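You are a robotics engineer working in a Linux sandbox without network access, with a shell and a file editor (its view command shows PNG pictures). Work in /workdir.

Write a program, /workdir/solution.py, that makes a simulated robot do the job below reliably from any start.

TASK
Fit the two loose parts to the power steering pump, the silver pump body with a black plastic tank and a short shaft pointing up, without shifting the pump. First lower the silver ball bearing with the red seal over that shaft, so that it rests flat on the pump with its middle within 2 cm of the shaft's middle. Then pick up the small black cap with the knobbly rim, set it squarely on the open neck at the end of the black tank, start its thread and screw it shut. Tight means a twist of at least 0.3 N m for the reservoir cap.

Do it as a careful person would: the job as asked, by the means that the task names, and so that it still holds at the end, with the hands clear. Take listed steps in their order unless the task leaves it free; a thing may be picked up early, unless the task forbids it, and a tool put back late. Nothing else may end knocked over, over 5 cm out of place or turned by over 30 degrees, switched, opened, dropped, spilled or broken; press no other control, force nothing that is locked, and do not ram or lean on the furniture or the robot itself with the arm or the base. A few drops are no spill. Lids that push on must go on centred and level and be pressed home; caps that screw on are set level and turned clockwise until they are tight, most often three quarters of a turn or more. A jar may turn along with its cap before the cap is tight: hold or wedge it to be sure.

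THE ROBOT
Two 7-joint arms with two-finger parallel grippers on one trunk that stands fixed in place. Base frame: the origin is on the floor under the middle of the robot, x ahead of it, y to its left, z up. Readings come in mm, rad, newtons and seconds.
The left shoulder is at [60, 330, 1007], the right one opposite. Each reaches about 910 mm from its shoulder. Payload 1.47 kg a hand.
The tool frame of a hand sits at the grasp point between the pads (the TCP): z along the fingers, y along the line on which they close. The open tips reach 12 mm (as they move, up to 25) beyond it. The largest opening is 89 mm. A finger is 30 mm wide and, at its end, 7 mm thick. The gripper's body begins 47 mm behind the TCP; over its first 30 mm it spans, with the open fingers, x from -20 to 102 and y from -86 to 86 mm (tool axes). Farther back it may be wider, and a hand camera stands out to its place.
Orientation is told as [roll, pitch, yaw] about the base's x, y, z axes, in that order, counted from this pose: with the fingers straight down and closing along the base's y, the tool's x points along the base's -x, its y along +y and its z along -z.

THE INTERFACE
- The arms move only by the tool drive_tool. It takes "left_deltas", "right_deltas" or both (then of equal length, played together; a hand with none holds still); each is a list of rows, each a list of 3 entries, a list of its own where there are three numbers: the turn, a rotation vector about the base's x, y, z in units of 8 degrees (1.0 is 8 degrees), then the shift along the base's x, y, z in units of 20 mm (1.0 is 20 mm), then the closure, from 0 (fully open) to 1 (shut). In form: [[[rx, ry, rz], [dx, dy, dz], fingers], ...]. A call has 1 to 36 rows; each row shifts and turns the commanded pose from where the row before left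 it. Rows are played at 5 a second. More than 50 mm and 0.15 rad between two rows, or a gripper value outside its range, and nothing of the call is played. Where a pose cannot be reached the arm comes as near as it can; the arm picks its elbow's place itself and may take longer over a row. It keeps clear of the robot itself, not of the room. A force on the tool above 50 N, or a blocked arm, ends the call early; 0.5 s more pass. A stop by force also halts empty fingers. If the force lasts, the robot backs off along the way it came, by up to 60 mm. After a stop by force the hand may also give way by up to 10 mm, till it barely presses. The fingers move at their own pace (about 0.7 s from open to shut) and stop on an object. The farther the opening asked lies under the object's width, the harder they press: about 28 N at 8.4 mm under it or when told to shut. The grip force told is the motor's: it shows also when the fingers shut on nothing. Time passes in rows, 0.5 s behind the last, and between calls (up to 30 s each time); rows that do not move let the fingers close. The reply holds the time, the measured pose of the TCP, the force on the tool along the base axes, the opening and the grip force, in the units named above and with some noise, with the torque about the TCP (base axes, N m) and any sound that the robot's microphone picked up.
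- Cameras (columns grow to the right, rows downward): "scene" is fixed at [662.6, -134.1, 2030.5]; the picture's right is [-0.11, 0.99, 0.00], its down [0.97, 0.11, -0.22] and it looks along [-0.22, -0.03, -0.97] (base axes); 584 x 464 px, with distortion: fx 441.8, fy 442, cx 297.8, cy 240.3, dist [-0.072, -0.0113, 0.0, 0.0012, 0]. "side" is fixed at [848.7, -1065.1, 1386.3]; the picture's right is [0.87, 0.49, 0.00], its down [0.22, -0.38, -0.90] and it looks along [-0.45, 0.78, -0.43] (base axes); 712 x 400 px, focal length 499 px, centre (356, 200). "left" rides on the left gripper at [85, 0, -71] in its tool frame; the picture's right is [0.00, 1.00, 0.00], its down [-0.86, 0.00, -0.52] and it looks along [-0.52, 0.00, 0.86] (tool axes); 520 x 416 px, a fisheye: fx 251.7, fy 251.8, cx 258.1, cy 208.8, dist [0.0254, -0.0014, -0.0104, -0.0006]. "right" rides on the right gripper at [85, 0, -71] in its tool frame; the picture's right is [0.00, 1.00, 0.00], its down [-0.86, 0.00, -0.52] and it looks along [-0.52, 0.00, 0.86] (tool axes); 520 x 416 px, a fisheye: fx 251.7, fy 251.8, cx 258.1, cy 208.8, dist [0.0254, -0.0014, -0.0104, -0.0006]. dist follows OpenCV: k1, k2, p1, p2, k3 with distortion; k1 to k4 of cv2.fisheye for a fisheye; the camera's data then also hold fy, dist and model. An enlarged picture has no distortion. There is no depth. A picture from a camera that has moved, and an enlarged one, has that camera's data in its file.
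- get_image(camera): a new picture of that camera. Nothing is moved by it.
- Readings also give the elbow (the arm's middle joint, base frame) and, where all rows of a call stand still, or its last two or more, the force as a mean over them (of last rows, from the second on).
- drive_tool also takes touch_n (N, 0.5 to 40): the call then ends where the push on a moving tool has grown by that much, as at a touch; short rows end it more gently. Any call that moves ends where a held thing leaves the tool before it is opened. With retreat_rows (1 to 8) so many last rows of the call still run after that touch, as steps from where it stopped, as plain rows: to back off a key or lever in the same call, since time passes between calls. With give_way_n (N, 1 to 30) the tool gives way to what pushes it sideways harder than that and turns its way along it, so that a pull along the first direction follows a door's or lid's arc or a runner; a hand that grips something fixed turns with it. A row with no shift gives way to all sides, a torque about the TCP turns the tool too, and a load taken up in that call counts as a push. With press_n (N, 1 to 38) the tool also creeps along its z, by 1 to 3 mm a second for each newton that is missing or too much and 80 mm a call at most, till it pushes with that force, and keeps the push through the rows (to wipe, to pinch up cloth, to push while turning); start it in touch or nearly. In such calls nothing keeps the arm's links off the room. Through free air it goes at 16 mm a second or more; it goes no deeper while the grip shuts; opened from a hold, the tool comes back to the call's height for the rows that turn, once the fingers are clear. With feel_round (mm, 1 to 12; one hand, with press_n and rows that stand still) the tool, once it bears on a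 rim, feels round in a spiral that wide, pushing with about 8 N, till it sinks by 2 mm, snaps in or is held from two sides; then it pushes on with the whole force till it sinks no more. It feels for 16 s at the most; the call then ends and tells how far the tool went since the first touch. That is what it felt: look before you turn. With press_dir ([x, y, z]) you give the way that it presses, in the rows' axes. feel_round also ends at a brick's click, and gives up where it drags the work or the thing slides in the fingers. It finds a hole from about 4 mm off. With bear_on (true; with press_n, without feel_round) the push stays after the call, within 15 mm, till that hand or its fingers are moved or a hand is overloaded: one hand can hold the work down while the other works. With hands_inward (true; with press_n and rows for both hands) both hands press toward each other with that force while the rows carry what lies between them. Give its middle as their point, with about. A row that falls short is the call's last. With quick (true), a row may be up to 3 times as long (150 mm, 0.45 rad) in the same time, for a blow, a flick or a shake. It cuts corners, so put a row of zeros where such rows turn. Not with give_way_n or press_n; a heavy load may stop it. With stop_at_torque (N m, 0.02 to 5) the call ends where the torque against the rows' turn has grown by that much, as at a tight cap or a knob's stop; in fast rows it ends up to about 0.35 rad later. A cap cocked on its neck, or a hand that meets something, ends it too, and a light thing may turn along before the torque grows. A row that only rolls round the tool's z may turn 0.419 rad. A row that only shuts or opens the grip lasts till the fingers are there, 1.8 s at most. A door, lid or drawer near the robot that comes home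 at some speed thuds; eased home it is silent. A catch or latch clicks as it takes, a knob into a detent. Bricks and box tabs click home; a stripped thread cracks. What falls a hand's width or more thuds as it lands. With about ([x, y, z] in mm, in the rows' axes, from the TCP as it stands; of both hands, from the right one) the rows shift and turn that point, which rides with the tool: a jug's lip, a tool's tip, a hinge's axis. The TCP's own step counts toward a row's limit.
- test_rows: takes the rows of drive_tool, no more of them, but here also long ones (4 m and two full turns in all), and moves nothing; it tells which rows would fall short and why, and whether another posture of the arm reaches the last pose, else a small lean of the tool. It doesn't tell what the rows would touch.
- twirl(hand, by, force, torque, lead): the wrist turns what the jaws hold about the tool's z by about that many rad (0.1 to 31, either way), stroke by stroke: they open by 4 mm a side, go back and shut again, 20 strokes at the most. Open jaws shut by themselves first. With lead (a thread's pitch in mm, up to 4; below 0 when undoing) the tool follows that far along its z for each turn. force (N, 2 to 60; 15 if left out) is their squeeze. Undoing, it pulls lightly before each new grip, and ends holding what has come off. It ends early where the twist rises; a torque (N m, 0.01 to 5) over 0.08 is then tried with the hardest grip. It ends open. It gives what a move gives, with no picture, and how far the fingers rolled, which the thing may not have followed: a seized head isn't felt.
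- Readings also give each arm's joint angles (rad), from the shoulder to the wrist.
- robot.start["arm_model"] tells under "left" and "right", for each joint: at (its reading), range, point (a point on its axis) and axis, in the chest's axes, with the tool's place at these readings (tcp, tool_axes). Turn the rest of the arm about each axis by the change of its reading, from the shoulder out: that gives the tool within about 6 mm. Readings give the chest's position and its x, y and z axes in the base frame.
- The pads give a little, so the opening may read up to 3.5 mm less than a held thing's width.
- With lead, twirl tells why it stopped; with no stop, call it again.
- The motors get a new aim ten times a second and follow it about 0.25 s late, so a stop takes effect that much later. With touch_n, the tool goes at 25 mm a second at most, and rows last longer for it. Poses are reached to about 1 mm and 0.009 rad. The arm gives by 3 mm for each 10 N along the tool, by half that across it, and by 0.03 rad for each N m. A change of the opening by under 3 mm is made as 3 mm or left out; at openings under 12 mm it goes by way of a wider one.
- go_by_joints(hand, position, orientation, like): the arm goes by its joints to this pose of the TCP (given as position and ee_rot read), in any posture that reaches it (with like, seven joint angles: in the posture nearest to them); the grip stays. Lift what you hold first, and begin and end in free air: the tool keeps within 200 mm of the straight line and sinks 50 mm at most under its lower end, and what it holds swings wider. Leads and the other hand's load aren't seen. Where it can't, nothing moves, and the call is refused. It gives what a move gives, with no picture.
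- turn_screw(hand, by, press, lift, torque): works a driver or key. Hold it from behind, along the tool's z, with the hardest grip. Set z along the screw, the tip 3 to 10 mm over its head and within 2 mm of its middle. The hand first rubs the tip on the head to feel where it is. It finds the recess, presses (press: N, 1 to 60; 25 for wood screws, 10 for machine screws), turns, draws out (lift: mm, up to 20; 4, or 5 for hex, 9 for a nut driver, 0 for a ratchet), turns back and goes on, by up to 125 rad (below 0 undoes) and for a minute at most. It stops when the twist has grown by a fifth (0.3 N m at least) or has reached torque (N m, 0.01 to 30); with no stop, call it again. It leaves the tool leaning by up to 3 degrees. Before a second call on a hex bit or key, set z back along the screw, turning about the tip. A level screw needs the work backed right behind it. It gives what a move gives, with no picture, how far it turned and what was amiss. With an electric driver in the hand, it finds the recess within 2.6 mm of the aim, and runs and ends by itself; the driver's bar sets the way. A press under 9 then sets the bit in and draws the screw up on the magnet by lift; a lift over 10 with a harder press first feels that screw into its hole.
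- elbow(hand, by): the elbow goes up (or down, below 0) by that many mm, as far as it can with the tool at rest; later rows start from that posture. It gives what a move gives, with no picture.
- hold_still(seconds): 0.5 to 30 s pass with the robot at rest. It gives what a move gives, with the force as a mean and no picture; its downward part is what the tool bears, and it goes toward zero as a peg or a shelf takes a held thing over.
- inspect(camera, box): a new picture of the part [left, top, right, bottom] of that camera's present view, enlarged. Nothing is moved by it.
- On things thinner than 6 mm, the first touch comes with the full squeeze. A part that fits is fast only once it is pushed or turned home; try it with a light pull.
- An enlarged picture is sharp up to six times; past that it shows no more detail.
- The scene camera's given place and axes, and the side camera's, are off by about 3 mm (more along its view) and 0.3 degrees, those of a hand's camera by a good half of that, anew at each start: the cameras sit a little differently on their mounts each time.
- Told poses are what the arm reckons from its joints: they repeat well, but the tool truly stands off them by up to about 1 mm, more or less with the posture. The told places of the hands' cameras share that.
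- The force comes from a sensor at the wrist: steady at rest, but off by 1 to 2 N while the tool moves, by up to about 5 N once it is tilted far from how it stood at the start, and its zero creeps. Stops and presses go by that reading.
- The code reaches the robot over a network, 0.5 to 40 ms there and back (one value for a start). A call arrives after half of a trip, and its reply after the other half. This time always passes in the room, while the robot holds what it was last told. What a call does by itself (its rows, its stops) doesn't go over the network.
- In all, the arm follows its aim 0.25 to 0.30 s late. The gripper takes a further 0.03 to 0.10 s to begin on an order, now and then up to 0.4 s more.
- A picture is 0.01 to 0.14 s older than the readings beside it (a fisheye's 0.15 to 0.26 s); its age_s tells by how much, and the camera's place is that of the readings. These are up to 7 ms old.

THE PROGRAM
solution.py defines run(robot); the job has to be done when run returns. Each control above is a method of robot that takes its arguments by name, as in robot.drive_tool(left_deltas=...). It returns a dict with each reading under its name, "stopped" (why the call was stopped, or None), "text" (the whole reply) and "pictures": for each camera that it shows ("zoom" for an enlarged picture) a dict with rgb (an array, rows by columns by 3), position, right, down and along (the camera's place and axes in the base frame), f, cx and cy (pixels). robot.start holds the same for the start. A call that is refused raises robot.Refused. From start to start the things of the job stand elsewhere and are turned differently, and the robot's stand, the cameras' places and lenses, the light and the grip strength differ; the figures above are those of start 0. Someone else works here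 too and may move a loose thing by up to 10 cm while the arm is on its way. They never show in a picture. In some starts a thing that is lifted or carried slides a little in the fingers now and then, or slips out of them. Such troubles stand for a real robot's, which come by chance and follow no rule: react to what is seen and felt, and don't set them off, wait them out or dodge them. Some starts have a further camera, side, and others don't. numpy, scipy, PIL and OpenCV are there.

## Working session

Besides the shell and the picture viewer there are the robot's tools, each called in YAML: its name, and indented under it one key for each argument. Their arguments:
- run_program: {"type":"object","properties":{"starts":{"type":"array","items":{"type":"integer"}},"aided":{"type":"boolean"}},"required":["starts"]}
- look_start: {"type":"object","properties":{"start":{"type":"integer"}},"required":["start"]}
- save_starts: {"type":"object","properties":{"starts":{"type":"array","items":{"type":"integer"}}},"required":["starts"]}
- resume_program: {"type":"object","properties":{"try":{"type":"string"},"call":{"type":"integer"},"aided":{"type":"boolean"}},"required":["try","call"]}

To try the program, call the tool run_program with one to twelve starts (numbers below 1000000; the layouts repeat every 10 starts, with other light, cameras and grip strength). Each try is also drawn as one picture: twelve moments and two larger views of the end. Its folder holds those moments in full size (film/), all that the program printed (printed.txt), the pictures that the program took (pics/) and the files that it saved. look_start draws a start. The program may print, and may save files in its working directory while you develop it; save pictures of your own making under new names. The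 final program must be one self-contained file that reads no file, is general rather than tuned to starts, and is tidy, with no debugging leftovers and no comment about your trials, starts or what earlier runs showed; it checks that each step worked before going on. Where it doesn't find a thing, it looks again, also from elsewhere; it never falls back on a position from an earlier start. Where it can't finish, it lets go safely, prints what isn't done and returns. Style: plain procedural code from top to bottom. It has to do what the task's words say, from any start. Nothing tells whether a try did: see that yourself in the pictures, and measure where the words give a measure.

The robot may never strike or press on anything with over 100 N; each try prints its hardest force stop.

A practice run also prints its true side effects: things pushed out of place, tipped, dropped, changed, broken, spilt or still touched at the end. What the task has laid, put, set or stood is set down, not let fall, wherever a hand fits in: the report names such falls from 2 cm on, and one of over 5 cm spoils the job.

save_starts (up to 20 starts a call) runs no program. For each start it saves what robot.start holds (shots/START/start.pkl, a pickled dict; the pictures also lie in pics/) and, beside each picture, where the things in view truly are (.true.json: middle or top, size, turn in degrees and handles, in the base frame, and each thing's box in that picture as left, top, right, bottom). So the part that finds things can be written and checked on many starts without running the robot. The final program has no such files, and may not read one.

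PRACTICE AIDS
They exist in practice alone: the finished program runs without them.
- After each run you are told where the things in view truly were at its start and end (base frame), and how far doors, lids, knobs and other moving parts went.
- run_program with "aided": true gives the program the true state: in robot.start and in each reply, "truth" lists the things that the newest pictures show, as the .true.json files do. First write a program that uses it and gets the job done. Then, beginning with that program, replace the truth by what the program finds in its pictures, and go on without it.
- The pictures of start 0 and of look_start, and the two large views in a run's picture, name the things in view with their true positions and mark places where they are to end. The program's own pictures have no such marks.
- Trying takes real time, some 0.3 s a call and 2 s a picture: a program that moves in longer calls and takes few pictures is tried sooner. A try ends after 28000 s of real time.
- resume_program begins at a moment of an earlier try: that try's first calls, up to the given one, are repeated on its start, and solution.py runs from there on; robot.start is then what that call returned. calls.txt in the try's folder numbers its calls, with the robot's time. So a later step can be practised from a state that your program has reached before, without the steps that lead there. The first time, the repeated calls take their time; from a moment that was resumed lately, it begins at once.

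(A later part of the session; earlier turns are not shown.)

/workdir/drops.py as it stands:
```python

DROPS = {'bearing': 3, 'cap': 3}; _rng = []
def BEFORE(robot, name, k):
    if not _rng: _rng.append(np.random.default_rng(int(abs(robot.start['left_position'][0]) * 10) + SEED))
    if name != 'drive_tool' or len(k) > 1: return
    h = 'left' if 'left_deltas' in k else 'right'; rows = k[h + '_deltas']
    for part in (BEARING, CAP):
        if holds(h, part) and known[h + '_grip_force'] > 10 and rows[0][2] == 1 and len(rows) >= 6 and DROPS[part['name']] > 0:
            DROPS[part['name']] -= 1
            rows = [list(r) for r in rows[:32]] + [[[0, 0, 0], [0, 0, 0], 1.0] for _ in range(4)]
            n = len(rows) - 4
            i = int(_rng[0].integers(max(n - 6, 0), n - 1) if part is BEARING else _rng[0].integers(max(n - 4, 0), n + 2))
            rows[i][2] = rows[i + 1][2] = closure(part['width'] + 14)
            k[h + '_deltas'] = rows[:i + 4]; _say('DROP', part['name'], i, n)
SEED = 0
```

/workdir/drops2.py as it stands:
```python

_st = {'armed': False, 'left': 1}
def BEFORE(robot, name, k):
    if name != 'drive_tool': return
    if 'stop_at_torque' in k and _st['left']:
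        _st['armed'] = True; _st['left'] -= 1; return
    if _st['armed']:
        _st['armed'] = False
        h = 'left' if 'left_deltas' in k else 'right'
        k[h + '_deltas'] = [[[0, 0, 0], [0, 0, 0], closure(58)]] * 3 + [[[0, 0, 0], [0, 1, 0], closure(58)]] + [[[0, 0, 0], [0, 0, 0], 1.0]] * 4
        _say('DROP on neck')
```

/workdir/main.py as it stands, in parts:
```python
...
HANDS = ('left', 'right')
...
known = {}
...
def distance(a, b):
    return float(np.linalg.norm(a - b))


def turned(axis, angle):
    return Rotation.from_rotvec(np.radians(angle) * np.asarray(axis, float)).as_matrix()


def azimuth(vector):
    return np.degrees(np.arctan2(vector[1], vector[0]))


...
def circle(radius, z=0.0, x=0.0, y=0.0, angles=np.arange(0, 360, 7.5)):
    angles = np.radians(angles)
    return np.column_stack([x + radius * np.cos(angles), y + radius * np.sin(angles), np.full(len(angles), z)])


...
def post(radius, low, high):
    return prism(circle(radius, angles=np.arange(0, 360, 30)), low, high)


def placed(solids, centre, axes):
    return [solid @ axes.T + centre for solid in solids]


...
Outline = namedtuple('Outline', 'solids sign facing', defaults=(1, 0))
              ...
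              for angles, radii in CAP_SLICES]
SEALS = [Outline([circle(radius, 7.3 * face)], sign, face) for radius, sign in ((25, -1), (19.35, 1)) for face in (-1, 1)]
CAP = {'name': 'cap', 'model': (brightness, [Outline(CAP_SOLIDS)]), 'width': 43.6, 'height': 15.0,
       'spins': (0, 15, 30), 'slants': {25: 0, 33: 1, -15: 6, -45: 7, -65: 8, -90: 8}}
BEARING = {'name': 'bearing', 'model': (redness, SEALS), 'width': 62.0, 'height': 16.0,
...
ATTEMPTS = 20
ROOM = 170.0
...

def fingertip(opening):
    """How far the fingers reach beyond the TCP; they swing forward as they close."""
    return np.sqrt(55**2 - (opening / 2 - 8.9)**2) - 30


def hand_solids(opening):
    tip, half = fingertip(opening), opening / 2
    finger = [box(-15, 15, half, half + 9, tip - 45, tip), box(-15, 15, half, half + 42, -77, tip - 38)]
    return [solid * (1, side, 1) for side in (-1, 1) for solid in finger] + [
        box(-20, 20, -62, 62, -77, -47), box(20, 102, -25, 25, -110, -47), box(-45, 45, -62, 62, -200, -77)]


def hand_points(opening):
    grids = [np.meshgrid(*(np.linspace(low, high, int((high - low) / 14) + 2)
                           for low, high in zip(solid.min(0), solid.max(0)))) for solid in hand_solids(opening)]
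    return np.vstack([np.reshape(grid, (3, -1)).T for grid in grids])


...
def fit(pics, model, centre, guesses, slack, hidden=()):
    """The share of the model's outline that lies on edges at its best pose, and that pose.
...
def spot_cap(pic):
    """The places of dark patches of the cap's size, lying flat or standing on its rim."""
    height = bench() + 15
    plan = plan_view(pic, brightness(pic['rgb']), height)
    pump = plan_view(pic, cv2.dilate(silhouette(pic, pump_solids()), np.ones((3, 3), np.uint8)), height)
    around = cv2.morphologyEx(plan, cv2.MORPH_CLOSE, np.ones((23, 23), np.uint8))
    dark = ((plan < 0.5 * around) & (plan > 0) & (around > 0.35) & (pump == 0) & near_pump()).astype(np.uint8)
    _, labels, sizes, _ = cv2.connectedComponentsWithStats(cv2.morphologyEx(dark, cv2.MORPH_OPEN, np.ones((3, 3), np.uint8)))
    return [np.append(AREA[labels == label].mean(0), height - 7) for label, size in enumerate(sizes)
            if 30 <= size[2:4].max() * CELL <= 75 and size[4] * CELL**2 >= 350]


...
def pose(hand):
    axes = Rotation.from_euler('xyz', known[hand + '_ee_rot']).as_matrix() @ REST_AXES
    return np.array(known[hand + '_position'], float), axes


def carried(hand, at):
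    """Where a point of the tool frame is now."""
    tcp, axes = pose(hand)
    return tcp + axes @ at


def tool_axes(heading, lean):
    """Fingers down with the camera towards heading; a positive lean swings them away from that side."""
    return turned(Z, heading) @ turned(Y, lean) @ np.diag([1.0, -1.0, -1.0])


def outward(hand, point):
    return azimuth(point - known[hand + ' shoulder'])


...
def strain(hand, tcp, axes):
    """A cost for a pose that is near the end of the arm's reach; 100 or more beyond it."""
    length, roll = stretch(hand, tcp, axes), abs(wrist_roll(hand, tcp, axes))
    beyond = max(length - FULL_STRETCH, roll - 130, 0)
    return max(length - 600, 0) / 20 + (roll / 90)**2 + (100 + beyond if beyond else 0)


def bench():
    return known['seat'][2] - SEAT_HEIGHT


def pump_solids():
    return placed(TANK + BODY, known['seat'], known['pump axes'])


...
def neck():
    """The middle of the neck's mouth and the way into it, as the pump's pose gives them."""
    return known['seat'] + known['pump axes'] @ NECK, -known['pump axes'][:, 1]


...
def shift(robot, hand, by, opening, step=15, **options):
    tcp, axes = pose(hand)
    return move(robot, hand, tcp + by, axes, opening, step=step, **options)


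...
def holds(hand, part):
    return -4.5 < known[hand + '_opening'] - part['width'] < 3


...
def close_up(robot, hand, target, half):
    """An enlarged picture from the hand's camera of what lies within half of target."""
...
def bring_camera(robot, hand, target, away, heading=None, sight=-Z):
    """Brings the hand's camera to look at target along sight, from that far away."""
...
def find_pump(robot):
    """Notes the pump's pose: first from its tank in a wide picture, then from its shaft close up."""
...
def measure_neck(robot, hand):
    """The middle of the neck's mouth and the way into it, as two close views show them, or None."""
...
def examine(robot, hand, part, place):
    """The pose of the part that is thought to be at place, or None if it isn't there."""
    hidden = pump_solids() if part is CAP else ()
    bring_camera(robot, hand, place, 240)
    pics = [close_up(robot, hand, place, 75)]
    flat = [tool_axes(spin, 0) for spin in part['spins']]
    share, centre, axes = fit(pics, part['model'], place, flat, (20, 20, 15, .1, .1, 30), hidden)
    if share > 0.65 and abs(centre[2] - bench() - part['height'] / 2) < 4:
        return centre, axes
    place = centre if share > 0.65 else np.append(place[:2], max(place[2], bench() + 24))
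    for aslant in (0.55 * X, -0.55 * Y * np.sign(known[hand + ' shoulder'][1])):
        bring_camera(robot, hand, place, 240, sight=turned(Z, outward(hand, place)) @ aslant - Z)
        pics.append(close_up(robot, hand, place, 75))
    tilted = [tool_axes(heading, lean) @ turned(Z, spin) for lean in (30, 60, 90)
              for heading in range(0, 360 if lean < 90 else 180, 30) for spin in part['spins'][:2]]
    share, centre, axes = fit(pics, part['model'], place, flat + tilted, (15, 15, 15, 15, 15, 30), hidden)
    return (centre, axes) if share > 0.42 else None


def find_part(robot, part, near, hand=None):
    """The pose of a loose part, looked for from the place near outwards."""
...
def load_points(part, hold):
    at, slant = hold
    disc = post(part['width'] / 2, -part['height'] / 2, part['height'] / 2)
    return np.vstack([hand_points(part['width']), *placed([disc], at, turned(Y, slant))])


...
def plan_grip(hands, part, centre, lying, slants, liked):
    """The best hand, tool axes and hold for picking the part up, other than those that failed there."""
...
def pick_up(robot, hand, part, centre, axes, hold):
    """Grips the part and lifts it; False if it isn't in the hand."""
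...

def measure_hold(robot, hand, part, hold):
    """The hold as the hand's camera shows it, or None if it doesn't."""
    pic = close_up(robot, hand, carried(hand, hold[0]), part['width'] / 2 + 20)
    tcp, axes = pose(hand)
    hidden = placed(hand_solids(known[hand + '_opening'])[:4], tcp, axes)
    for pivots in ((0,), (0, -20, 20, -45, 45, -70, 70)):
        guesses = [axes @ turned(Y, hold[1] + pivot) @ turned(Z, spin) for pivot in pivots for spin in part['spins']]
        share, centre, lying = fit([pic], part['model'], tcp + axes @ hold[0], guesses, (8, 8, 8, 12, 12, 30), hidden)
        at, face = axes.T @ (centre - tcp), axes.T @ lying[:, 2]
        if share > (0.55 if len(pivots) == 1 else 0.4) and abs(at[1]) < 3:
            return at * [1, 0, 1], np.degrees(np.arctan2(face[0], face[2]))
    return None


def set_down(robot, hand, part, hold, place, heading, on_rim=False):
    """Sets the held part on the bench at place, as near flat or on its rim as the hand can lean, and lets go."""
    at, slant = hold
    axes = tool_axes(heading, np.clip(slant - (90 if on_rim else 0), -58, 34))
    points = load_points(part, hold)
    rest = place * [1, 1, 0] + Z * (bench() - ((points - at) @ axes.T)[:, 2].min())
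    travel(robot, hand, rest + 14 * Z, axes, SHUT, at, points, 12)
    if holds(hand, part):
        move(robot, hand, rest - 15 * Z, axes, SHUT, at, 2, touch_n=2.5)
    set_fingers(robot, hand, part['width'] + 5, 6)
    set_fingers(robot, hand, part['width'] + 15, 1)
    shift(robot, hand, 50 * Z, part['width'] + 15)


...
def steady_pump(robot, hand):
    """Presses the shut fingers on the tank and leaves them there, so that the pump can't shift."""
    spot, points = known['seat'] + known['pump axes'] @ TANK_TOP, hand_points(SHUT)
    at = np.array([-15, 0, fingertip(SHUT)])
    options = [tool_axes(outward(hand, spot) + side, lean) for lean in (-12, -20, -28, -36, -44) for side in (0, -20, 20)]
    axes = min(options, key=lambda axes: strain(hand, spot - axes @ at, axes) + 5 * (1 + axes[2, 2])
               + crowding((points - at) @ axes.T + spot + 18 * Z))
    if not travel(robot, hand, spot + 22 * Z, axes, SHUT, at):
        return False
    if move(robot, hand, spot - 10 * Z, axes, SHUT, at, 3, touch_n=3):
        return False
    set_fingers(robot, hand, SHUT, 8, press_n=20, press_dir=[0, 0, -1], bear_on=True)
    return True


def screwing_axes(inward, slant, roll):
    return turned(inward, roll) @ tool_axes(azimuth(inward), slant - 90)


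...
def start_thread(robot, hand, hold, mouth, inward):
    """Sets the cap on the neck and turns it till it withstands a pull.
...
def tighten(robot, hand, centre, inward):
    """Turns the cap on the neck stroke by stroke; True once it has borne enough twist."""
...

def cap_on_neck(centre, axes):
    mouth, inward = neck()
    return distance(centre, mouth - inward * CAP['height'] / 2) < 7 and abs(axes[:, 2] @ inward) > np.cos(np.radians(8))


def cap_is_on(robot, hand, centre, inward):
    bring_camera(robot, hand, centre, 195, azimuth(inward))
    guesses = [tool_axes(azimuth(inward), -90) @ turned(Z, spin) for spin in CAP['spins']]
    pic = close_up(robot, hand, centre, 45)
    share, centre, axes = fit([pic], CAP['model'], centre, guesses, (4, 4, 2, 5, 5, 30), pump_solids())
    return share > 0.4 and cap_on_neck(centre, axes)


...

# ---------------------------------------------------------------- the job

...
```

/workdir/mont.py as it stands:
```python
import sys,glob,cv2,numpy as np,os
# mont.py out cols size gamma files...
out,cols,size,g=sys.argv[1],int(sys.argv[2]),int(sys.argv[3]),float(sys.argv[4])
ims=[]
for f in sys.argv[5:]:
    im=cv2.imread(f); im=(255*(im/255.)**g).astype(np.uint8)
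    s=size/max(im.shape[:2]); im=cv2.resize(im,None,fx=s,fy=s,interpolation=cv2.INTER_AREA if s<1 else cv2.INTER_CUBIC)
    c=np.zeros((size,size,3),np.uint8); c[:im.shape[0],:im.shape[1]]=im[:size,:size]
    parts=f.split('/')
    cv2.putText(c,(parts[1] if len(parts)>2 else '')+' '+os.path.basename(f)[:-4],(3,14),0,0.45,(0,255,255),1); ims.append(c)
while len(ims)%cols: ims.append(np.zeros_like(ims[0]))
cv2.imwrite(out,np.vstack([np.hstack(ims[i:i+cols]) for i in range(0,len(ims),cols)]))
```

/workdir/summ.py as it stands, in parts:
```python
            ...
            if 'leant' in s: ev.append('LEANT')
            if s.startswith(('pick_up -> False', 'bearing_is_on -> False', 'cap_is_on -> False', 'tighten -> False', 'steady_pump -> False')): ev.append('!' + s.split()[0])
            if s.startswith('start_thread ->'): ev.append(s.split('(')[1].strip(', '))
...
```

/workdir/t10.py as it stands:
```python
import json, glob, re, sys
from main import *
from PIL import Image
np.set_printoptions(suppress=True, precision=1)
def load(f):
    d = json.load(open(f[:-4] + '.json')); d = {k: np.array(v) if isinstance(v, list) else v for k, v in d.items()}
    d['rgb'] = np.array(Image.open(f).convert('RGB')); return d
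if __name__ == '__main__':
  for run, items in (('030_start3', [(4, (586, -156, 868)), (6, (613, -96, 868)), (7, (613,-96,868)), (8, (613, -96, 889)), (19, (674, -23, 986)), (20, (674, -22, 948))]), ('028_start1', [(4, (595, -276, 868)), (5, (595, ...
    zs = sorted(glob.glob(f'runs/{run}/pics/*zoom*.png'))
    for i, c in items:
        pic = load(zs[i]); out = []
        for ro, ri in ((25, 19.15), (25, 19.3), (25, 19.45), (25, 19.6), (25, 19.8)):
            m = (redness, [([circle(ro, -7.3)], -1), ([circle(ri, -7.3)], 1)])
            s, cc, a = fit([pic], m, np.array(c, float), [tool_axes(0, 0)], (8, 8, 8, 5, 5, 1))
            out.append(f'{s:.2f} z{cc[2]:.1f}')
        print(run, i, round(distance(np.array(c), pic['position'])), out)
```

```bash
cd /workdir && python - <<'E'
s=open('main.py').read()
old=s[s.index("def cap_on_neck"):s.index("# ---------------------------------------------------------------- the job")]
new='''def cap_on_neck(robot, hand, mouth, inward):
    """The cap's middle if it is seen sitting squarely on the neck, else None."""
    place = mouth - inward * CAP['height'] / 2
    bring_camera(robot, hand, place, 195, azimuth(inward))
    guesses = [tool_axes(azimuth(inward), -90) @ turned(Z, spin) for spin in CAP['spins']]
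    pic = close_up(robot, hand, place, 45)
    share, centre, axes = fit([pic], CAP['model'], place, guesses, (4, 4, 1, 5, 5, 30), pump_solids())
    square = distance(centre, place) < 7 and abs(axes[:, 2] @ inward) > np.cos(np.radians(8))
    return centre if share > 0.4 and square else None


def fit_cap(robot):
    mouth, inward = neck()
    place, liked = mouth - ROOM * inward, tool_axes(azimuth(inward), 0)
    hand = min(HANDS, key=lambda hand: strain(hand, mouth, screwing_axes(inward, 25, 0)))
    helper, turn_over, threaded = HANDS[hand == 'left'], False, None
    for _ in range(ATTEMPTS):
        if threaded is not None:
            tight = tighten(robot, hand, threaded, inward)
            threaded = cap_on_neck(robot, hand, mouth, inward)
            if tight and threaded is not None:
                return
            continue
        place, lying = find_part(robot, CAP, place, hand)
        mouth, inward = neck()
        slants = {-65: 0} if turn_over and abs(lying[2, 2]) < 0.5 else CAP['slants']
        _, axes, hold = plan_grip([hand], CAP, place, lying, slants, lambda _: liked)
        # A cap that is taken awkwardly or from close by the neck is first laid in a better place.
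        ready, outcome = hold[1] > 0 and distance(place, mouth) > 0.7 * ROOM, 'awkward'
        if ready:
            measured = measure_neck(robot, hand) if steady_pump(robot, helper) else None
            if measured is None:
                find_pump(robot)
                continue
            mouth, inward = measured
        if not pick_up(robot, hand, CAP, place, axes, hold):
            continue
        if ready:
            outcome, hold = start_thread(robot, hand, hold, mouth, inward)
        # A cap that the thread refuses is the wrong way round: it is stood on its rim and taken from the other side.
        turn_over = outcome == 'refused'
        if outcome == 'started':
            threaded = carried(hand, hold[0])
        elif holds(hand, CAP):
            set_down(robot, hand, CAP, hold, mouth - ROOM * inward, azimuth(inward), turn_over)
            place = carried(hand, hold[0])
        else:
            shift(robot, hand, -20 * pose(hand)[1][:, 2], known[hand + '_opening'])
            place = carried(hand, hold[0])
            threaded = cap_on_neck(robot, hand, mouth, inward)
    raise RuntimeError('the cap could not be screwed tight')


'''
s=s.replace(old,new)
s=s.replace('''    return (centre, axes) if share > 0.42 else None
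''','''    sunk = (disc(part) @ axes.T + centre)[:, 2].min() < bench() - 6
    inside = any((ConvexHull(solid).equations @ [*centre, 1]).max() < 0 for solid in hidden)
    return (centre, axes) if share > 0.36 and not sunk and not inside else None
''')
s=s.replace('''    at, slant = hold
    disc = post(part['width'] / 2, -part['height'] / 2, part['height'] / 2)
    return np.vstack([hand_points(part['width']), *placed([disc], at, turned(Y, slant))])
''','''    at, slant = hold
    return np.vstack([hand_points(part['width']), disc(part) @ turned(Y, slant).T + at])
''')
s=s.replace('''def fingertip(opening):''','''def disc(part):
    return post(part['width'] / 2, -part['height'] / 2, part['height'] / 2)


def fingertip(opening):''')
open('main.py','w').write(s)
E
sed -i 's/cap_is_on/cap_on_neck/' dev.py; sed -i "s/'cap_is_on -> False', //" summ.py; cat main.py dev.py drops2.py > solution.py; awk 'length>120{print FILENAME": "FNR": "length}' main.py
```

```text
main.py: 152: 122
main.py: 363: 125
main.py: 871: 122
```

run_program:
  starts: [12,19]
  aided: true

```text
start 12: the program ran to its end; ended at 259 s after 180 calls; force stops 0; side effects: none; picture: runs/048_start12/film.png
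truly, at the start (base frame, mm): sealed ball bearing middle [565.0, -406.0, 868.0], turned -110.0 degrees; power steering pump middle [646.0, -6.0, 900.0], turned 0.0 degrees; pump shaft middle [624.0, -73.0, 953.0], turned to 0.0 degrees (shut 0.0, open 360.0); reservoir cap middle [570.0, 270.0, 867.0], turned -90.0 degrees
truly, at the end (base frame, mm): sealed ball bearing middle [625.0, -73.0, 948.0], turned -106.0 degrees; power steering pump middle [645.0, -6.0, 900.0], turned 0.0 degrees; reservoir cap middle [599.0, 107.0, 904.0], turned -180.0 degrees; pump shaft middle [624.0, -73.0, 953.0], turned to -0.0 degrees (shut 0.0, open 360.0)
truly, parts that move: pump shaft turns from 0 (shut) to 360 (open) degrees: 0 at the start, 0 to 0 on the way, -0 at the end
Done: the bearing rests on the pump round the shaft, and the cap is tight.

start 19: the program ran to its end; ended at 241 s after 154 calls; force stops 0; side effects: none; picture: runs/048_start19/film.png
truly, at the start (base frame, mm): sealed ball bearing middle [713.0, -416.0, 868.0], turned -170.0 degrees; power steering pump middle [746.0, -6.0, 900.0], turned 0.0 degrees; reservoir cap middle [670.0, 270.0, 867.0], turned -90.0 degrees; pump shaft middle [724.0, -73.0, 953.0], turned to 0.0 degrees (shut 0.0, open 360.0)
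truly, at the end (base frame, mm): sealed ball bearing middle [725.0, -73.0, 948.0], turned -172.0 degrees; power steering pump middle [746.0, -6.0, 900.0], turned 0.0 degrees
truly, parts that move: pump shaft turns from 0 (shut) to 360 (open) degrees: 0 at the start, 0 to 0 on the way, -0 at the end
Done: the bearing rests on the pump round the shaft, and the cap is tight.
```

```bash
cd /workdir && for d in runs/048_*; do sed -n '/DROP/,$p' $d/log.txt | grep -v parked | cut -c1-200 | head -30; done
```

```text
   DROP on neck
  start_thread -> (slipped, ([ 4.6  0.  21.4], 25.97))
 210s #137 cap_on_neck left [599.5  99.5 904.4] [-0. -1.  0.]
   fit30 0.69 cap_on_neckC [599.5 108.2 903.9] moved [-0.1  1.2 -0.5] [0.0, -1.0, -0.02] 0.1s
  cap_on_neck -> [599.5 108.2 903.9]
 213s #140 tighten left [599.5 108.2 903.9] [-0. -1.  0.]
  tighten -> True
 twists [-0.01, 0.01, -0.01, 0.02, -0.01, 0.01, 0.02, -0.01, 0.01, 0.02, 0.01, 0.01, 0.06, 0.1, 0.11, 0.12, 0.22, 0.22, -0.01, -0.01, 0.27, 0.29, 0.31, 0.31, 0.34, 0.49, 0.71, 0.68, -0.01]
 247s #174 cap_on_neck left [599.5  99.5 904.4] [-0. -1.  0.]
   fit31 0.75 cap_on_neckC [599.3 107.6 905.3] moved [-0.3  0.6  0.9] [0.01, -1.0, -0.04] 0.2s
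  cap_on_neck -> [599.3 107.6 905.3]
 lens [-1.6  0.2  1. ] [-0.2  1.5 -3.1] qmax [0.5 0.7 0.5 2.4 1.3 1.6 2.8] [1.3 0.9 0.9 2.5 0.8 1.7 2. ]
   DROP on neck
  start_thread -> (slipped, ([ 5.3 -0.  20.2], 25.55))
 188s #111 cap_on_neck left [699.1  99.  903. ] [-0. -1.  0.]
   fit24 0.73 cap_on_neckC [699.6 107.9 903.3] moved [0.4 1.4 0.3] [-0.0, -1.0, -0.04] 0.1s
  cap_on_neck -> [699.6 107.9 903.3]
 192s #114 tighten left [699.6 107.9 903.3] [-0. -1.  0.]
  tighten -> True
 twists [0.01, 0.02, 0.04, 0.02, 0.03, 0.04, 0.04, 0.06, 0.04, 0.04, 0.05, 0.06, 0.11, 0.12, 0.16, 0.19, 0.25, 0.23, 0.02, 0.0, 0.29, 0.34, 0.33, 0.35, 0.56, 0.48, 0.65, 0.65, 0.02]
 228s #148 cap_on_neck left [699.1  99.  903. ] [-0. -1.  0.]
   fit25 0.76 cap_on_neckC [700.4 107.3 903.7] moved [1.2 0.8 0.7] [-0.01, -1.0, -0.04] 0.1s
  cap_on_neck -> [700.4 107.3 903.7]
 lens [ 1.  -0.3 -3.5] [-3.5  1.1  3.3] qmax [0.5 1.1 0.6 2.1 1.  1.6 2.5] [0.9 0.8 0.6 2.1 0.7 1.7 1.8]
```

```bash
cd /workdir && for d in runs/034_start46 runs/044_start5[15] runs/046_start68 runs/046_start7[02] runs/048_start1[29]; do echo $d; grep -E "left the tool|  find_part -> " $d/log.txt | sed -E 's/F \[.*op/op/; s/\(right hand\).*//' | cut -c1-110; done
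```

```text
runs/034_start46
  find_part -> ([ 578.2 -419.5  867. ], [-0.0, 0.0, -1.0])
   . 33 right {} [607.4, -185.7, 971.7] opped in row 13 
  find_part -> ([ 591.3 -225.3  867.6], [-0.0, 0.0, -1.0])
   . 59 right {} [602.0, -166.6, 943.5] opped in row 4 
  find_part -> ([ 595.7 -213.2  867.6], [-0.0, 0.0, -1.0])
   . 85 right {} [607.9, -143.4, 971.7] opped in row 5 
  find_part -> ([ 603.7 -157.1  867.3], [-0.0, 0.0, -1.0])
  find_part -> ([570.7 270.  868.8], [0.0, -0.0, -1.0])
runs/044_start51
  find_part -> ([ 594.6 -275.9  867.2], [-0.0, 0.0, -1.0])
  find_part -> ([ 582.1 -206.   866.9], [-0.0, 0.0, -1.0])
   . 39 right {} [580.7, -206.3, 905.7] opped in row 3 
  find_part -> ([ 582.2 -205.4  867. ], [-0.0, 0.0, -1.0])
   . 53 right {} [581.8, -206.0, 906.8] opped in row 3 
  find_part -> ([ 582.8 -205.5  867.1], [-0.0, 0.0, -1.0])
   . 70 right {} [618.3, -151.7, 974.0] opped in row 6 
  find_part -> ([ 614.5 -173.1  867.1], [-0.0, 0.0, -1.0])
  find_part -> ([620.9 269.5 866.8], [-0.0, 0.0, -1.0])
runs/044_start55
  find_part -> ([ 567.9 -382.1  866.5], [0.0, -0.0, -1.0])
   . 30 right {} [566.2, -382.8, 905.5] opped in row 3 
  find_part -> ([ 568.5 -385.6  866.2], [-0.0, -0.0, -1.0])
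  find_part -> ([ 575.5 -451.   866.5], [0.0, -0.0, -1.0])
  find_part -> ([570.2 219.8 866.8], [0.0, -0.0, -1.0])
runs/046_start68
  find_part -> ([ 571.8 -427.9  866.7], [-0.0, -0.0, -1.0])
  find_part -> ([ 615.9 -395.2  866.9], [-0.0, -0.0, -1.0])
   . 42 right {} [629.5, -314.8, 931.9] opped in row 6 
  find_part -> ([ 622.1 -367.9  867. ], [-0.0, -0.0, -1.0])
  find_part -> ([621.3 269.7 867.9], [0.0, -0.0, -1.0])
runs/046_start70
  find_part -> ([ 754.5 -444.   866.7], [-0.0, -0.0, -1.0])
   . 33 right {} [711.3, -278.9, 958.1] opped in row 10 
  find_part -> ([ 722.2 -317.1  866.6], [-0.0, -0.0, -1.0])
  find_part -> ([620.7 219.9 867.6], [0.0, -0.0, -1.0])
runs/046_start72
  find_part -> ([ 565.6 -406.4  866.7], [-0.0, -0.0, -1.0])
   . 33 right {} [587.9, -276.0, 943.9] opped in row 8 
  find_part -> ([ 580.5 -327.5  866.2], [0.0, 0.0, -1.0])
  find_part -> ([571.1 269.6 868.1], [0.0, -0.0, -1.0])
runs/048_start12
  find_part -> ([ 565.7 -405.8  867.7], [0.0, 0.0, -1.0])
  find_part -> ([ 653.4 -393.9  867.1], [0.0, 0.0, -1.0])
   . 42 right {} [644.4, -312.7, 931.1] opped in row 5 
  find_part -> ([ 650.6 -366.6  867.9], [0.0, 0.0, -1.0])
   . 68 right {} [642.3, -288.7, 932.6] opped in row 5 
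  find_part -> ([ 645.8 -330.4  867.6], [0.0, 0.0, -1.0])
  find_part -> ([570.3 269.5 867.8], [-0.0, -0.0, -1.0])
runs/048_start19
  find_part -> ([ 712.7 -416.4  867.6], [0.0, 0.0, -1.0])
  find_part -> ([ 787.9 -368.4  867.7], [0.0, 0.0, -1.0])
   . 42 right {} [763.3, -261.4, 942.4] opped in row 6 
  find_part -> ([ 770.8 -318.7  867.9], [0.0, 0.0, -1.0])
  find_part -> ([669.4 269.4 865.9], [-0.0, -0.0, -1.0])
```

```bash
cd /workdir && python - <<'E'
s=open('main.py').read()
s=s.replace('''SEALS = [Outline([circle(radius, 7.3 * face)], sign, face) for radius, sign in ((25, -1), (19.35, 1)) for face in (-1, 1)]
''','''SEALS = [Outline([circle(radius, 7.3 * face)], sign, face)
         for radius, sign in ((25, -1), (19.35, 1)) for face in (-1, 1)]
''')
s=s.replace('''    _, labels, sizes, _ = cv2.connectedComponentsWithStats(cv2.morphologyEx(dark, cv2.MORPH_OPEN, np.ones((3, 3), np.uint8)))
''','''    patches = cv2.morphologyEx(dark, cv2.MORPH_OPEN, np.ones((3, 3), np.uint8))
    _, labels, sizes, _ = cv2.connectedComponentsWithStats(patches)
''')
s=s.replace('''    options = [tool_axes(outward(hand, spot) + side, lean) for lean in (-12, -20, -28, -36, -44) for side in (0, -20, 20)]
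''','''    options = [tool_axes(outward(hand, spot) + side, lean) for lean in range(-12, -45, -8) for side in (0, -20, 20)]
''')
open('main.py','w').write(s)
E
awk 'length>120{print FILENAME": "FNR": "length}' main.py; sed -i 's/^SEED = .*/SEED = 1/' drops.py; cat main.py dev.py drops.py > solution.py
```

```text
(no output)
```

run_program:
  starts: [20,21,23,24,26,28]
  aided: true

```text
start 20: the program ran to its end; ended at 563 s after 353 calls; force stops 0; side effects: none; picture: runs/049_start20/film.png
truly, at the start (base frame, mm): sealed ball bearing middle [754.0, -443.0, 868.0], turned -167.0 degrees; power steering pump middle [696.0, -56.0, 900.0], turned 0.0 degrees; reservoir cap middle [620.0, 220.0, 867.0], turned -90.0 degrees
truly, at the end (base frame, mm): sealed ball bearing middle [674.0, -122.0, 948.0], turned 96.0 degrees; power steering pump middle [696.0, -56.0, 900.0], turned 0.0 degrees; pump shaft middle [674.0, -122.0, 953.0], turned to -0.0 degrees (shut 0.0, open 360.0)
truly, parts that move: pump shaft turns from 0 (shut) to 360 (open) degrees: 0 at the start, 0 to 0 on the way, -0 at the end
Done: the bearing rests on the pump round the shaft, and the cap is tight.

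start 21: the program ran to its end; ended at 601 s after 392 calls; force stops 0; side effects: none; picture: runs/049_start21/film.png
truly, at the start (base frame, mm): sealed ball bearing middle [595.0, -276.0, 868.0], turned -139.0 degrees; power steering pump middle [696.0, -6.0, 900.0], turned 0.0 degrees; pump shaft middle [674.0, -73.0, 953.0], turned to 0.0 degrees (shut 0.0, open 360.0); reservoir cap middle [620.0, 270.0, 867.0], turned -90.0 degrees
truly, at the end (base frame, mm): sealed ball bearing middle [675.0, -72.0, 948.0], turned 73.0 degrees; power steering pump middle [696.0, -6.0, 900.0], turned 0.0 degrees
truly, parts that move: pump shaft turns from 0 (shut) to 360 (open) degrees: 0 at the start, 0 to 0 on the way, 0 at the end
Done: the bearing rests on the pump round the shaft, and the cap is tight.

start 23: the program ran to its end; ended at 479 s after 285 calls; force stops 0; side effects: none; picture: runs/049_start23/film.png
truly, at the start (base frame, mm): sealed ball bearing middle [586.0, -156.0, 868.0], turned -81.0 degrees; power steering pump middle [696.0, 44.0, 900.0], turned 0.0 degrees; pump shaft middle [674.0, -23.0, 953.0], turned to 0.0 degrees (shut 0.0, open 360.0)
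truly, at the end (base frame, mm): sealed ball bearing middle [676.0, -21.0, 948.0], turned 81.0 degrees; power steering pump middle [696.0, 44.0, 900.0], turned 0.0 degrees; reservoir cap middle [651.0, 158.0, 904.0], turned 0.0 degrees
truly, parts that move: pump shaft turns from 0 (shut) to 360 (open) degrees: 0 at the start, 0 to 0 on the way, -0 at the end
Done: the bearing rests on the pump round the shaft, and the cap is tight.

start 24: the program ran to its end; ended at 524 s after 331 calls; force stops 0; side effects: none; picture: runs/049_start24/film.png
truly, at the start (base frame, mm): sealed ball bearing middle [711.0, -177.0, 868.0], turned 26.0 degrees; power steering pump middle [696.0, -6.0, 900.0], turned 0.0 degrees; reservoir cap middle [620.0, 270.0, 867.0], turned -90.0 degrees; pump shaft middle [674.0, -73.0, 953.0], turned to 0.0 degrees (shut 0.0, open 360.0)
truly, at the end (base frame, mm): sealed ball bearing middle [675.0, -72.0, 948.0], turned 145.0 degrees; power steering pump middle [696.0, -6.0, 900.0], turned 0.0 degrees
truly, parts that move: pump shaft turns from 0 (shut) to 360 (open) degrees: 0 at the start, 0 to 0 on the way, -0 at the end
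Done: the bearing rests on the pump round the shaft, and the cap is tight.

start 26: the program ran to its end; ended at 396 s after 265 calls; force stops 0; side effects: none; picture: runs/049_start26/film.png
truly, at the start (base frame, mm): sealed ball bearing middle [578.0, -420.0, 868.0], turned 93.0 degrees; power steering pump middle [646.0, -6.0, 900.0], turned 0.0 degrees; reservoir cap middle [570.0, 270.0, 867.0], turned -90.0 degrees; pump shaft middle [624.0, -73.0, 953.0], turned to 0.0 degrees (shut 0.0, open 360.0)
truly, at the end (base frame, mm): sealed ball bearing middle [624.0, -71.0, 948.0], turned -98.0 degrees; power steering pump middle [646.0, -6.0, 900.0], turned 0.0 degrees; reservoir cap middle [600.0, 108.0, 904.0], turned 0.0 degrees; pump shaft middle [624.0, -72.0, 953.0], turned to 0.0 degrees (shut 0.0, open 360.0)
truly, parts that move: pump shaft turns from 0 (shut) to 360 (open) degrees: 0 at the start, 0 to 0 on the way, 0 at the end
Done: the bearing rests on the pump round the shaft, and the cap is tight.

start 28: the program ran to its end; ended at 418 s after 261 calls; force stops 0; side effects: none; picture: runs/049_start28/film.png
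truly, at the start (base frame, mm): sealed ball bearing middle [572.0, -429.0, 868.0], turned -110.0 degrees; power steering pump middle [696.0, -6.0, 900.0], turned 0.0 degrees; pump shaft middle [674.0, -73.0, 953.0], turned to 0.0 degrees (shut 0.0, open 360.0); reservoir cap middle [620.0, 270.0, 867.0], turned -90.0 degrees
truly, at the end (base frame, mm): sealed ball bearing middle [675.0, -71.0, 948.0], turned -82.0 degrees; power steering pump middle [696.0, -6.0, 900.0], turned 0.0 degrees
truly, parts that move: pump shaft turns from 0 (shut) to 360 (open) degrees: 0 at the start, -0.4 to 0 on the way, -0.4 at the end
Done: the bearing rests on the pump round the shaft, and the cap is tight.
```

```bash
cd /workdir; python summ.py 049
```

```text
049_start20 FP#0 Pb-15#22 !pick_up Pb-15#31 DROP !bearing_is_on FP#44 Pb-15#57 DROP !bearing_is_on FP#70 Pb-15#83 DROP !bearing_is_on FP#96 Pb-28#109 SD#142 FP#147 Pb-15#161 Pc25#198 DROP slipped Pc25#217 SD#224 DROP Pc25#244 DROP slipped Pc33#269 SD#276 Pc25#297 started tw29:0.72 | low [0.01, 0.03, 0.03] Done
049_start21 FP#0 Pb-15#23 !pick_up Pb-15#32 DROP !bearing_is_on FP#45 Pb-15#58 DROP !bearing_is_on FP#71 Pb-65#100 SD#135 DROP FP#139 Pb-15#153 SD#182 FP#187 Pb-15#201 Pc25#245 DROP slipped Pc25#264 SD#271 DROP Pc25#290 DROP slipped Pc25#310 SD#317 Pc25#337 started tw27:0.62 | low [0.01, 0.04, 0.05] Done
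049_start23 FP#0 Pb-15#23 DROP !bearing_is_on FP#36 Pb-45#49 DROP !bearing_is_on FP#62 Pb-15#76 DROP !bearing_is_on FP#89 Pb-15#102 Pc25#138 DROP slipped Pc25#157 SD#164 DROP Pc25#183 DROP slipped Pc25#203 SD#210 Pc25#230 started tw27:0.67 | low [0.02, 0.03, 0.04] Done
049_start24 FP#0 Pb-15#23 DROP !bearing_is_on FP#36 Pb-15#49 DROP thud !bearing_is_on FP#62 Pb15#75 SD#84 DROP SHORT SHORT SHORT FP#89 SHORT Pb-15#103 SD#128 FP#133 Pb-15#148 Pc25#184 DROP slipped Pc25#203 SD#210 DROP Pc25#229 DROP slipped Pc25#249 SD#256 Pc25#276 started tw27:0.83 | low [0.03, 0.03, 0.05] Done
049_start26 FP#0 Pb-15#22 !pick_up Pb-15#31 DROP SLIP !bearing_is_on FP#44 Pb-15#58 DROP !bearing_is_on FP#71 Pb-28#84 DROP SLIP !bearing_is_on FP#97 Pb-15#110 Pc25#146 DROP slipped Pc25#165 SD#172 DROP SLIP Pc25#182 SD#189 DROP Pc25#209 started tw29:0.70 | low [0.02, 0.02, 0.02] Done
049_start28 FP#0 Pb-15#23 !pick_up Pb-15#32 DROP thud !bearing_is_on FP#45 Pb-45#58 DROP thud !bearing_is_on FP#71 Pb-15#84 DROP Pc25#114 DROP slipped Pc25#133 SD#140 DROP Pc25#159 DROP slipped Pc25#179 SD#186 Pc25#206 started tw27:0.67 | low [0.02, 0.03, 0.03] Done
```

```bash
cd /workdir && sed -n '/#109 pick_up/,/#142 set_down/p' runs/049_start20/log.txt | grep -v parked | sed -E 's/\["stopped in row ([0-9]+).*/stop \1/' | cut -c1-170; echo; sed -n '/#153 pick_up/,/#182 set_down/p' runs/049_start21/log.txt | grep -v parked | sed -E 's/\["stopped in row ([0-9]+).*/stop \1/' | cut -c1-170; grep -B3 "#153 pick_up" runs/049_start21/log.txt | cut -c1-170
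```

```text
 173s #109 pick_up right bearing [ 695.3 -214.5  865.6] [0.05, 0.47, -0.88] ([-6.7  0.  17.4], -28)
   fit27 0.53 straddleB [ 694.7 -215.1  867.2] moved [-0.6 -0.6  1.6] [-0.0, -0.03, -1.0] 0.1s
   . 114 right {'touch_n': 5} [694.3, -217.3, 885.1] F [-0.3, 0.2, 0.0] T [-0.02, -0.03, -0.04] op 76.8 []
  pick_up -> True
 183s #116 lower_onto_shaft right ([-6.7  0.  17.4], -28)
     fit28 0.49 measure_holdB [ 694.7 -215.   889.5] moved [-0.1  0.4  1. ] [-0.01, -0.01, -1.0] 0.1s
     fit29 0.51 measure_holdB [ 694.7 -214.8  887.1] moved [-0.1  0.7 -1.4] [-0.0, 0.04, -1.0] 0.2s
    measure_hold -> ([-6.8 -0.  19. ], -25.65)
     fit30 0.42 measure_holdB [ 674.4 -122.4  987.5] moved [-0.2 -0.4  2. ] [-0.03, -0.09, -1.0] 0.1s
     fit31 0.46 measure_holdB [ 674.1 -123.7  988.8] moved [-0.6 -1.7  3.3] [-0.17, -0.62, -0.77] 0.2s
    measure_hold -> ([-7.  -0.  15.2], -65.37)
     fit32 0.53 measure_holdB [ 674.7 -123.9  986.3] moved [ 0.2  0.  -0.3] [0.02, 0.01, -1.0] 0.1s
     fit33 0.53 measure_holdB [ 674.7 -123.9  986.3] moved [ 0.2  0.  -0.3] [0.02, 0.01, -1.0] 0.4s
    measure_hold -> ([-7.2  0.  15.6], -64.17)
   . 126 right {'touch_n': 4} [666.1, -128.0, 994.7] F [0.0, 0.5, -1.9] T [-0.01, 0.0, -0.04] op 61.6 stop 3
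     fit34 0.68 measure_holdB [ 677.1 -122.8  986.9] moved [1.  1.2 1.3] [0.09, 0.29, -0.95] 0.1s
    measure_hold -> ([-5.3 -0.  16.4], -48.56)
   . 131 right {'touch_n': 4} [667.9, -128.3, 964.4] F [0.0, -0.1, -0.7] T [-0.03, 0.01, -0.03] op 61.6 stop 11
     fit35 0.59 measure_holdB [ 675.3 -121.9  985.5] moved [ 0.1  0.1 -0.1] [-0.03, -0.02, -1.0] 0.1s
    measure_hold -> ([-5.3 -0.  16.6], -50.87)
   . 136 right {'touch_n': 4} [668.7, -129.9, 964.3] F [-0.5, 0.5, -0.4] T [-0.02, 0.0, -0.04] op 61.6 stop 11
     fit36 0.60 measure_holdB [ 674.8 -122.1  985.6] moved [ 0.4 -0.1  0.1] [-0.01, 0.01, -1.0] 0.1s
    measure_hold -> ([-5.1  0.  16.7], -51.09)
   . 141 right {'touch_n': 4} [668.4, -129.7, 964.4] F [-0.1, 0.0, -0.3] T [0.01, 0.0, -0.02] op 61.6 stop 11
  lower_onto_shaft -> ([-5.1  0.  16.7], -51.09)
 214s #142 set_down right bearing ([-5.1  0.  16.7], -51.09) [ 754.8 -443.9  867.3] -9.29

 227s #153 pick_up right bearing [ 601.6 -232.8  866.2] [0.24, 0.09, -0.97] ([-3.2  0.  16.8], -15)
   fit35 0.54 straddleB [ 600.4 -233.   867.1] moved [-1.2 -0.2  0.9] [-0.03, -0.01, -1.0] 0.1s
   . 158 right {'touch_n': 5} [598.8, -233.1, 883.4] F [0.6, 0.1, 0.1] T [-0.03, 0.1, 0.0] op 76.6 []
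  pick_up -> True
 235s #160 lower_onto_shaft right ([-3.2  0.  16.8], -15)
     fit36 0.45 measure_holdB [ 600.6 -232.6  889.4] moved [ 0.4 -0.   1.1] [-0.01, -0.0, -1.0] 0.1s
     fit37 0.49 measure_holdB [ 598.3 -233.4  891.1] moved [-1.9 -0.9  2.7] [-0.82, -0.31, -0.47] 0.2s
    measure_hold -> ([-4.5  0.  13.7], -76.76)
     fit38 0.46 measure_holdB [676.5 -71.8 999.2] moved [1.2 0.2 1.9] [0.15, 0.04, -0.99] 0.1s
     fit39 0.52 measure_holdB [ 678.3  -71.3 1000.2] moved [3.  0.7 2.9] [0.8, 0.21, -0.56] 0.2s
    measure_hold -> ([-1.   0.  16.1], -22.24)
     fit40 0.46 measure_holdB [671.3 -73.8 973.7] moved [-0.3 -0.5 -0.3] [-0.11, -0.03, -0.99] 0.1s
     fit41 0.47 measure_holdB [669.9 -74.2 974.5] moved [-1.8 -0.8  0.5] [-0.65, -0.17, -0.74] 0.2s
    measure_hold -> ([-2.6  0.  14.9], -63.35)
     fit42 0.50 measure_holdB [674.3 -73.4 986.8] moved [0.3 0.1 0.4] [0.02, -0.0, -1.0] 0.1s
     fit43 0.50 measure_holdB [674.3 -73.4 986.8] moved [0.3 0.1 0.4] [0.02, -0.0, -1.0] 0.2s
    measure_hold -> ([-2.1 -0.  15. ], -62.30)
   . 173 right {'touch_n': 4} [659.7, -75.5, 976.7] F [-1.4, -0.9, -2.8] T [-0.01, 0.06, 0.0] op 61.6 stop 4
     fit44 0.52 measure_holdB [677.2 -72.2 990.1] moved [ 1.6 -0.4  2. ] [0.31, -0.09, -0.95] 0.1s
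     fit45 0.52 measure_holdB [677.4 -72.2 990.1] moved [ 1.7 -0.4  2. ] [0.35, -0.09, -0.93] 0.2s
    measure_hold -> ([ 0.3  0.  15.5], -44.01)
     fit46 0.54 measure_holdB [673.9 -73.1 985.5] moved [ 0.1 -0.  -0.3] [-0.08, -0.05, -1.0] 0.1s
     fit47 0.55 measure_holdB [674.  -73.1 985.3] moved [ 0.2  0.  -0.4] [-0.05, -0.04, -1.0] 0.2s
    measure_hold -> ([ 0.2  0.  15.8], -47.59)
   . 181 right {'touch_n': 4} [664.1, -79.0, 960.5] F [1.5, 0.3, -0.9] T [-0.02, 0.13, 0.06] op 61.6 stop 11
  lower_onto_shaft -> ([ 0.2  0.  15.8], -47.59)
 263s #182 set_down right bearing ([ 0.2  0.  15.8], -47.59) [ 595.  -276.2  867.6] 5.76
  find_part -> ([ 601.6 -232.8  866.2], [0.0, -0.0, -1.0])
 TRUE {'centre': [601.0, -233.0, 868.0], 'size': [62.0, 62.0, 16.0], 'yaw': 87.0, 'tilt': 180, 'foot_top_z': [860.0, 876.0]}
  plan_grip -> (right, [0.24, 0.09, -0.97], ([-3.2  0.  16.8], -15))
 227s #153 pick_up right bearing [ 601.6 -232.8  866.2] [0.24, 0.09, -0.97] ([-3.2  0.  16.8], -15)
```

```bash
cd /workdir && python mont.py v/a.png 4 330 1.0 runs/049_start21/fit3{4,5,6,7}.jpg runs/049_start20/fit{30,31,35}.jpg runs/046_start62/fit07.jpg
```

```text
(no output)
```

View /workdir/v/a.png

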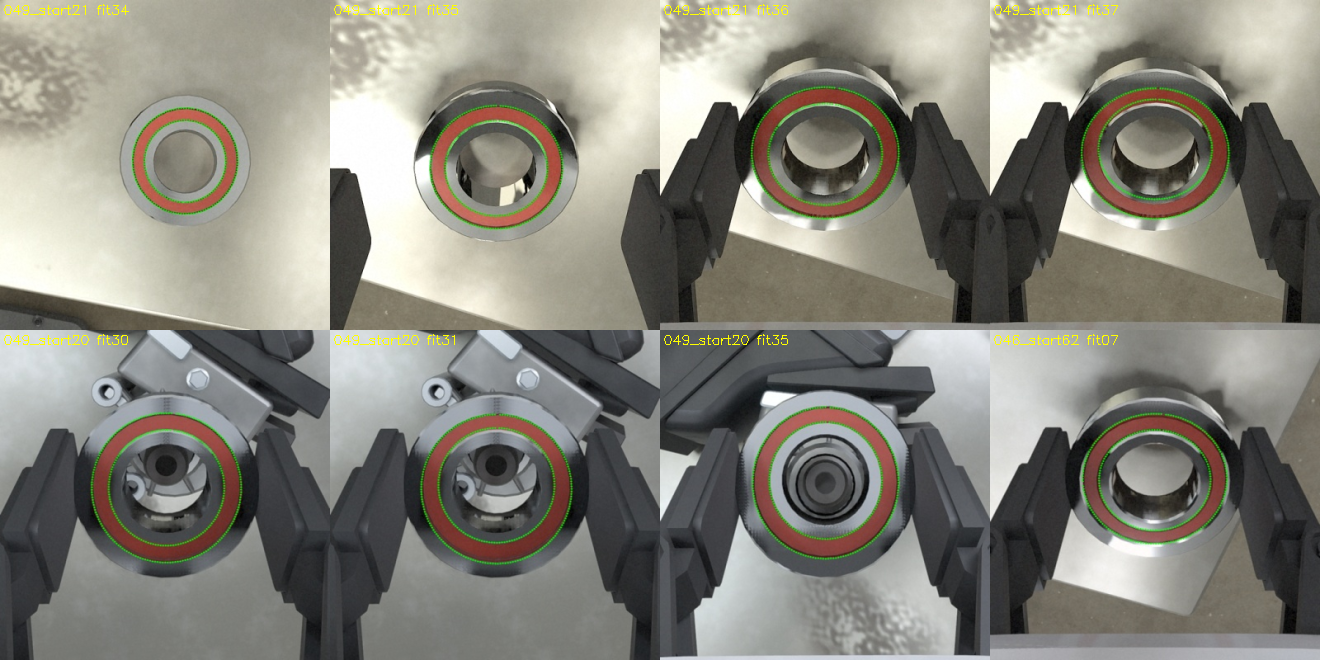

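```bash
cd /workdir && python - <<'E'
s=open('main.py').read()
old=s[s.index("def measure_hold"):s.index("def set_down")]
new='''def measure_hold(robot, hand, part, hold):
    """The hold as the hand's camera shows it, or None; of poses that look alike, the one nearest to the last."""
    pic = close_up(robot, hand, carried(hand, hold[0]), part['width'] / 2 + 20)
    tcp, axes = pose(hand)
    hidden = placed(hand_solids(known[hand + '_opening'])[:4], tcp, axes)
    found = []
    for pivot in (0, -20, 20, -45, 45, -70, 70):
        guesses = [axes @ turned(Y, hold[1] + pivot) @ turned(Z, spin) for spin in part['spins']]
        share, centre, lying = fit([pic], part['model'], tcp + axes @ hold[0], guesses, (8, 8, 8, 12, 12, 30), hidden)
        at, face = axes.T @ (centre - tcp), axes.T @ lying[:, 2]
        slant = np.degrees(np.arctan2(face[0], face[2]))
        if share > 0.33 and abs(at[1]) < 3:
            found.append((share - abs(slant - hold[1]) / 250, (at * [1, 0, 1], slant)))
        if share > 0.55 and found:
            break
    return max(found, key=lambda entry: entry[0], default=(0, None))[1]


'''
s=s.replace(old,new)
open('main.py','w').write(s)
E
cat > t21.py <<'E'
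from t10 import *
import main
class R: pass
def test(run, idx, part, hold):
    pic = load(f'runs/{run}/pics/{idx}_zoom.png')
    # tool pose from the wide camera of the same moment is not saved; use the zoom's position and the log's axes
    return pic
import subprocess
print(open('runs/049_start21/pics/'+sorted(f for f in __import__('os').listdir('runs/049_start21/pics') if 'zoom.json' in f)[0]).read()[:600])
E
python t21.py; cat main.py dev.py drops.py > solution.py
```

```text
{"position": [679.5, -13.8, 1253.9], "right": [0.4554, -0.8903, 0.0034], "down": [-0.8851, -0.4524, 0.109], "along": [-0.0956, -0.0526, -0.9941], "f": 474.8, "cx": 264.1, "cy": 331.6, "age_s": 0.196}
```

run_program:
  starts: [20,21,24]
  aided: true

```text
start 20: the program ran to its end; ended at 1075 s after 606 calls; force stops 0; side effects: bearing was dropped, not set down; picture: runs/050_start20/film.png
truly, at the start (base frame, mm): sealed ball bearing middle [754.0, -443.0, 868.0], turned -167.0 degrees; power steering pump middle [696.0, -56.0, 900.0], turned 0.0 degrees; reservoir cap middle [620.0, 220.0, 867.0], turned -90.0 degrees
truly, at the end (base frame, mm): sealed ball bearing middle [649.0, -178.0, 891.0], turned 144.0 degrees; power steering pump middle [696.0, -56.0, 900.0], turned 0.0 degrees; reservoir cap middle [620.0, 220.0, 867.0], turned -90.0 degrees; pump shaft middle [674.0, -122.0, 953.0], turned to -0.0 degrees (shut 0.0, open 360.0)
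truly, parts that move: pump shaft turns from 0 (shut) to 360 (open) degrees: 0 at the start, 0 to 0 on the way, -0 at the end
Stopped: the bearing would not go onto the shaft
Not done: the bearing is not on the shaft; the cap is not screwed shut.

start 21: the program ran to its end; ended at 534 s after 311 calls; force stops 0; side effects: none; picture: runs/050_start21/film.png
truly, at the start (base frame, mm): sealed ball bearing middle [595.0, -276.0, 868.0], turned -139.0 degrees; power steering pump middle [696.0, -6.0, 900.0], turned 0.0 degrees; pump shaft middle [674.0, -73.0, 953.0], turned to 0.0 degrees (shut 0.0, open 360.0); reservoir cap middle [620.0, 270.0, 867.0], turned -90.0 degrees
truly, at the end (base frame, mm): sealed ball bearing middle [673.0, -73.0, 948.0], turned 127.0 degrees; power steering pump middle [696.0, -6.0, 900.0], turned 0.0 degrees
truly, parts that move: pump shaft turns from 0 (shut) to 360 (open) degrees: 0 at the start, 0 to 0 on the way, -0 at the end
Done: the bearing rests on the pump round the shaft, and the cap is tight.

start 24: the program ran to its end; ended at 211 s after 124 calls; force stops 0; side effects: bearing was dropped, not set down; picture: runs/050_start24/film.png
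truly, at the start (base frame, mm): sealed ball bearing middle [711.0, -177.0, 868.0], turned 26.0 degrees; power steering pump middle [696.0, -6.0, 900.0], turned 0.0 degrees; reservoir cap middle [620.0, 270.0, 867.0], turned -90.0 degrees; pump shaft middle [674.0, -73.0, 953.0], turned to 0.0 degrees (shut 0.0, open 360.0)
truly, at the end (base frame, mm): sealed ball bearing middle [815.0, -455.0, 891.0], turned -65.0 degrees; power steering pump middle [696.0, -6.0, 900.0], turned 0.0 degrees; reservoir cap middle [620.0, 270.0, 867.0], turned -90.0 degrees
truly, parts that move: pump shaft turns from 0 (shut) to 360 (open) degrees: 0 at the start, 0 to 0 on the way, -0 at the end
Stopped: the bearing lies where no hand can take it
Not done: the bearing is not on the shaft; the cap is not screwed shut.
```

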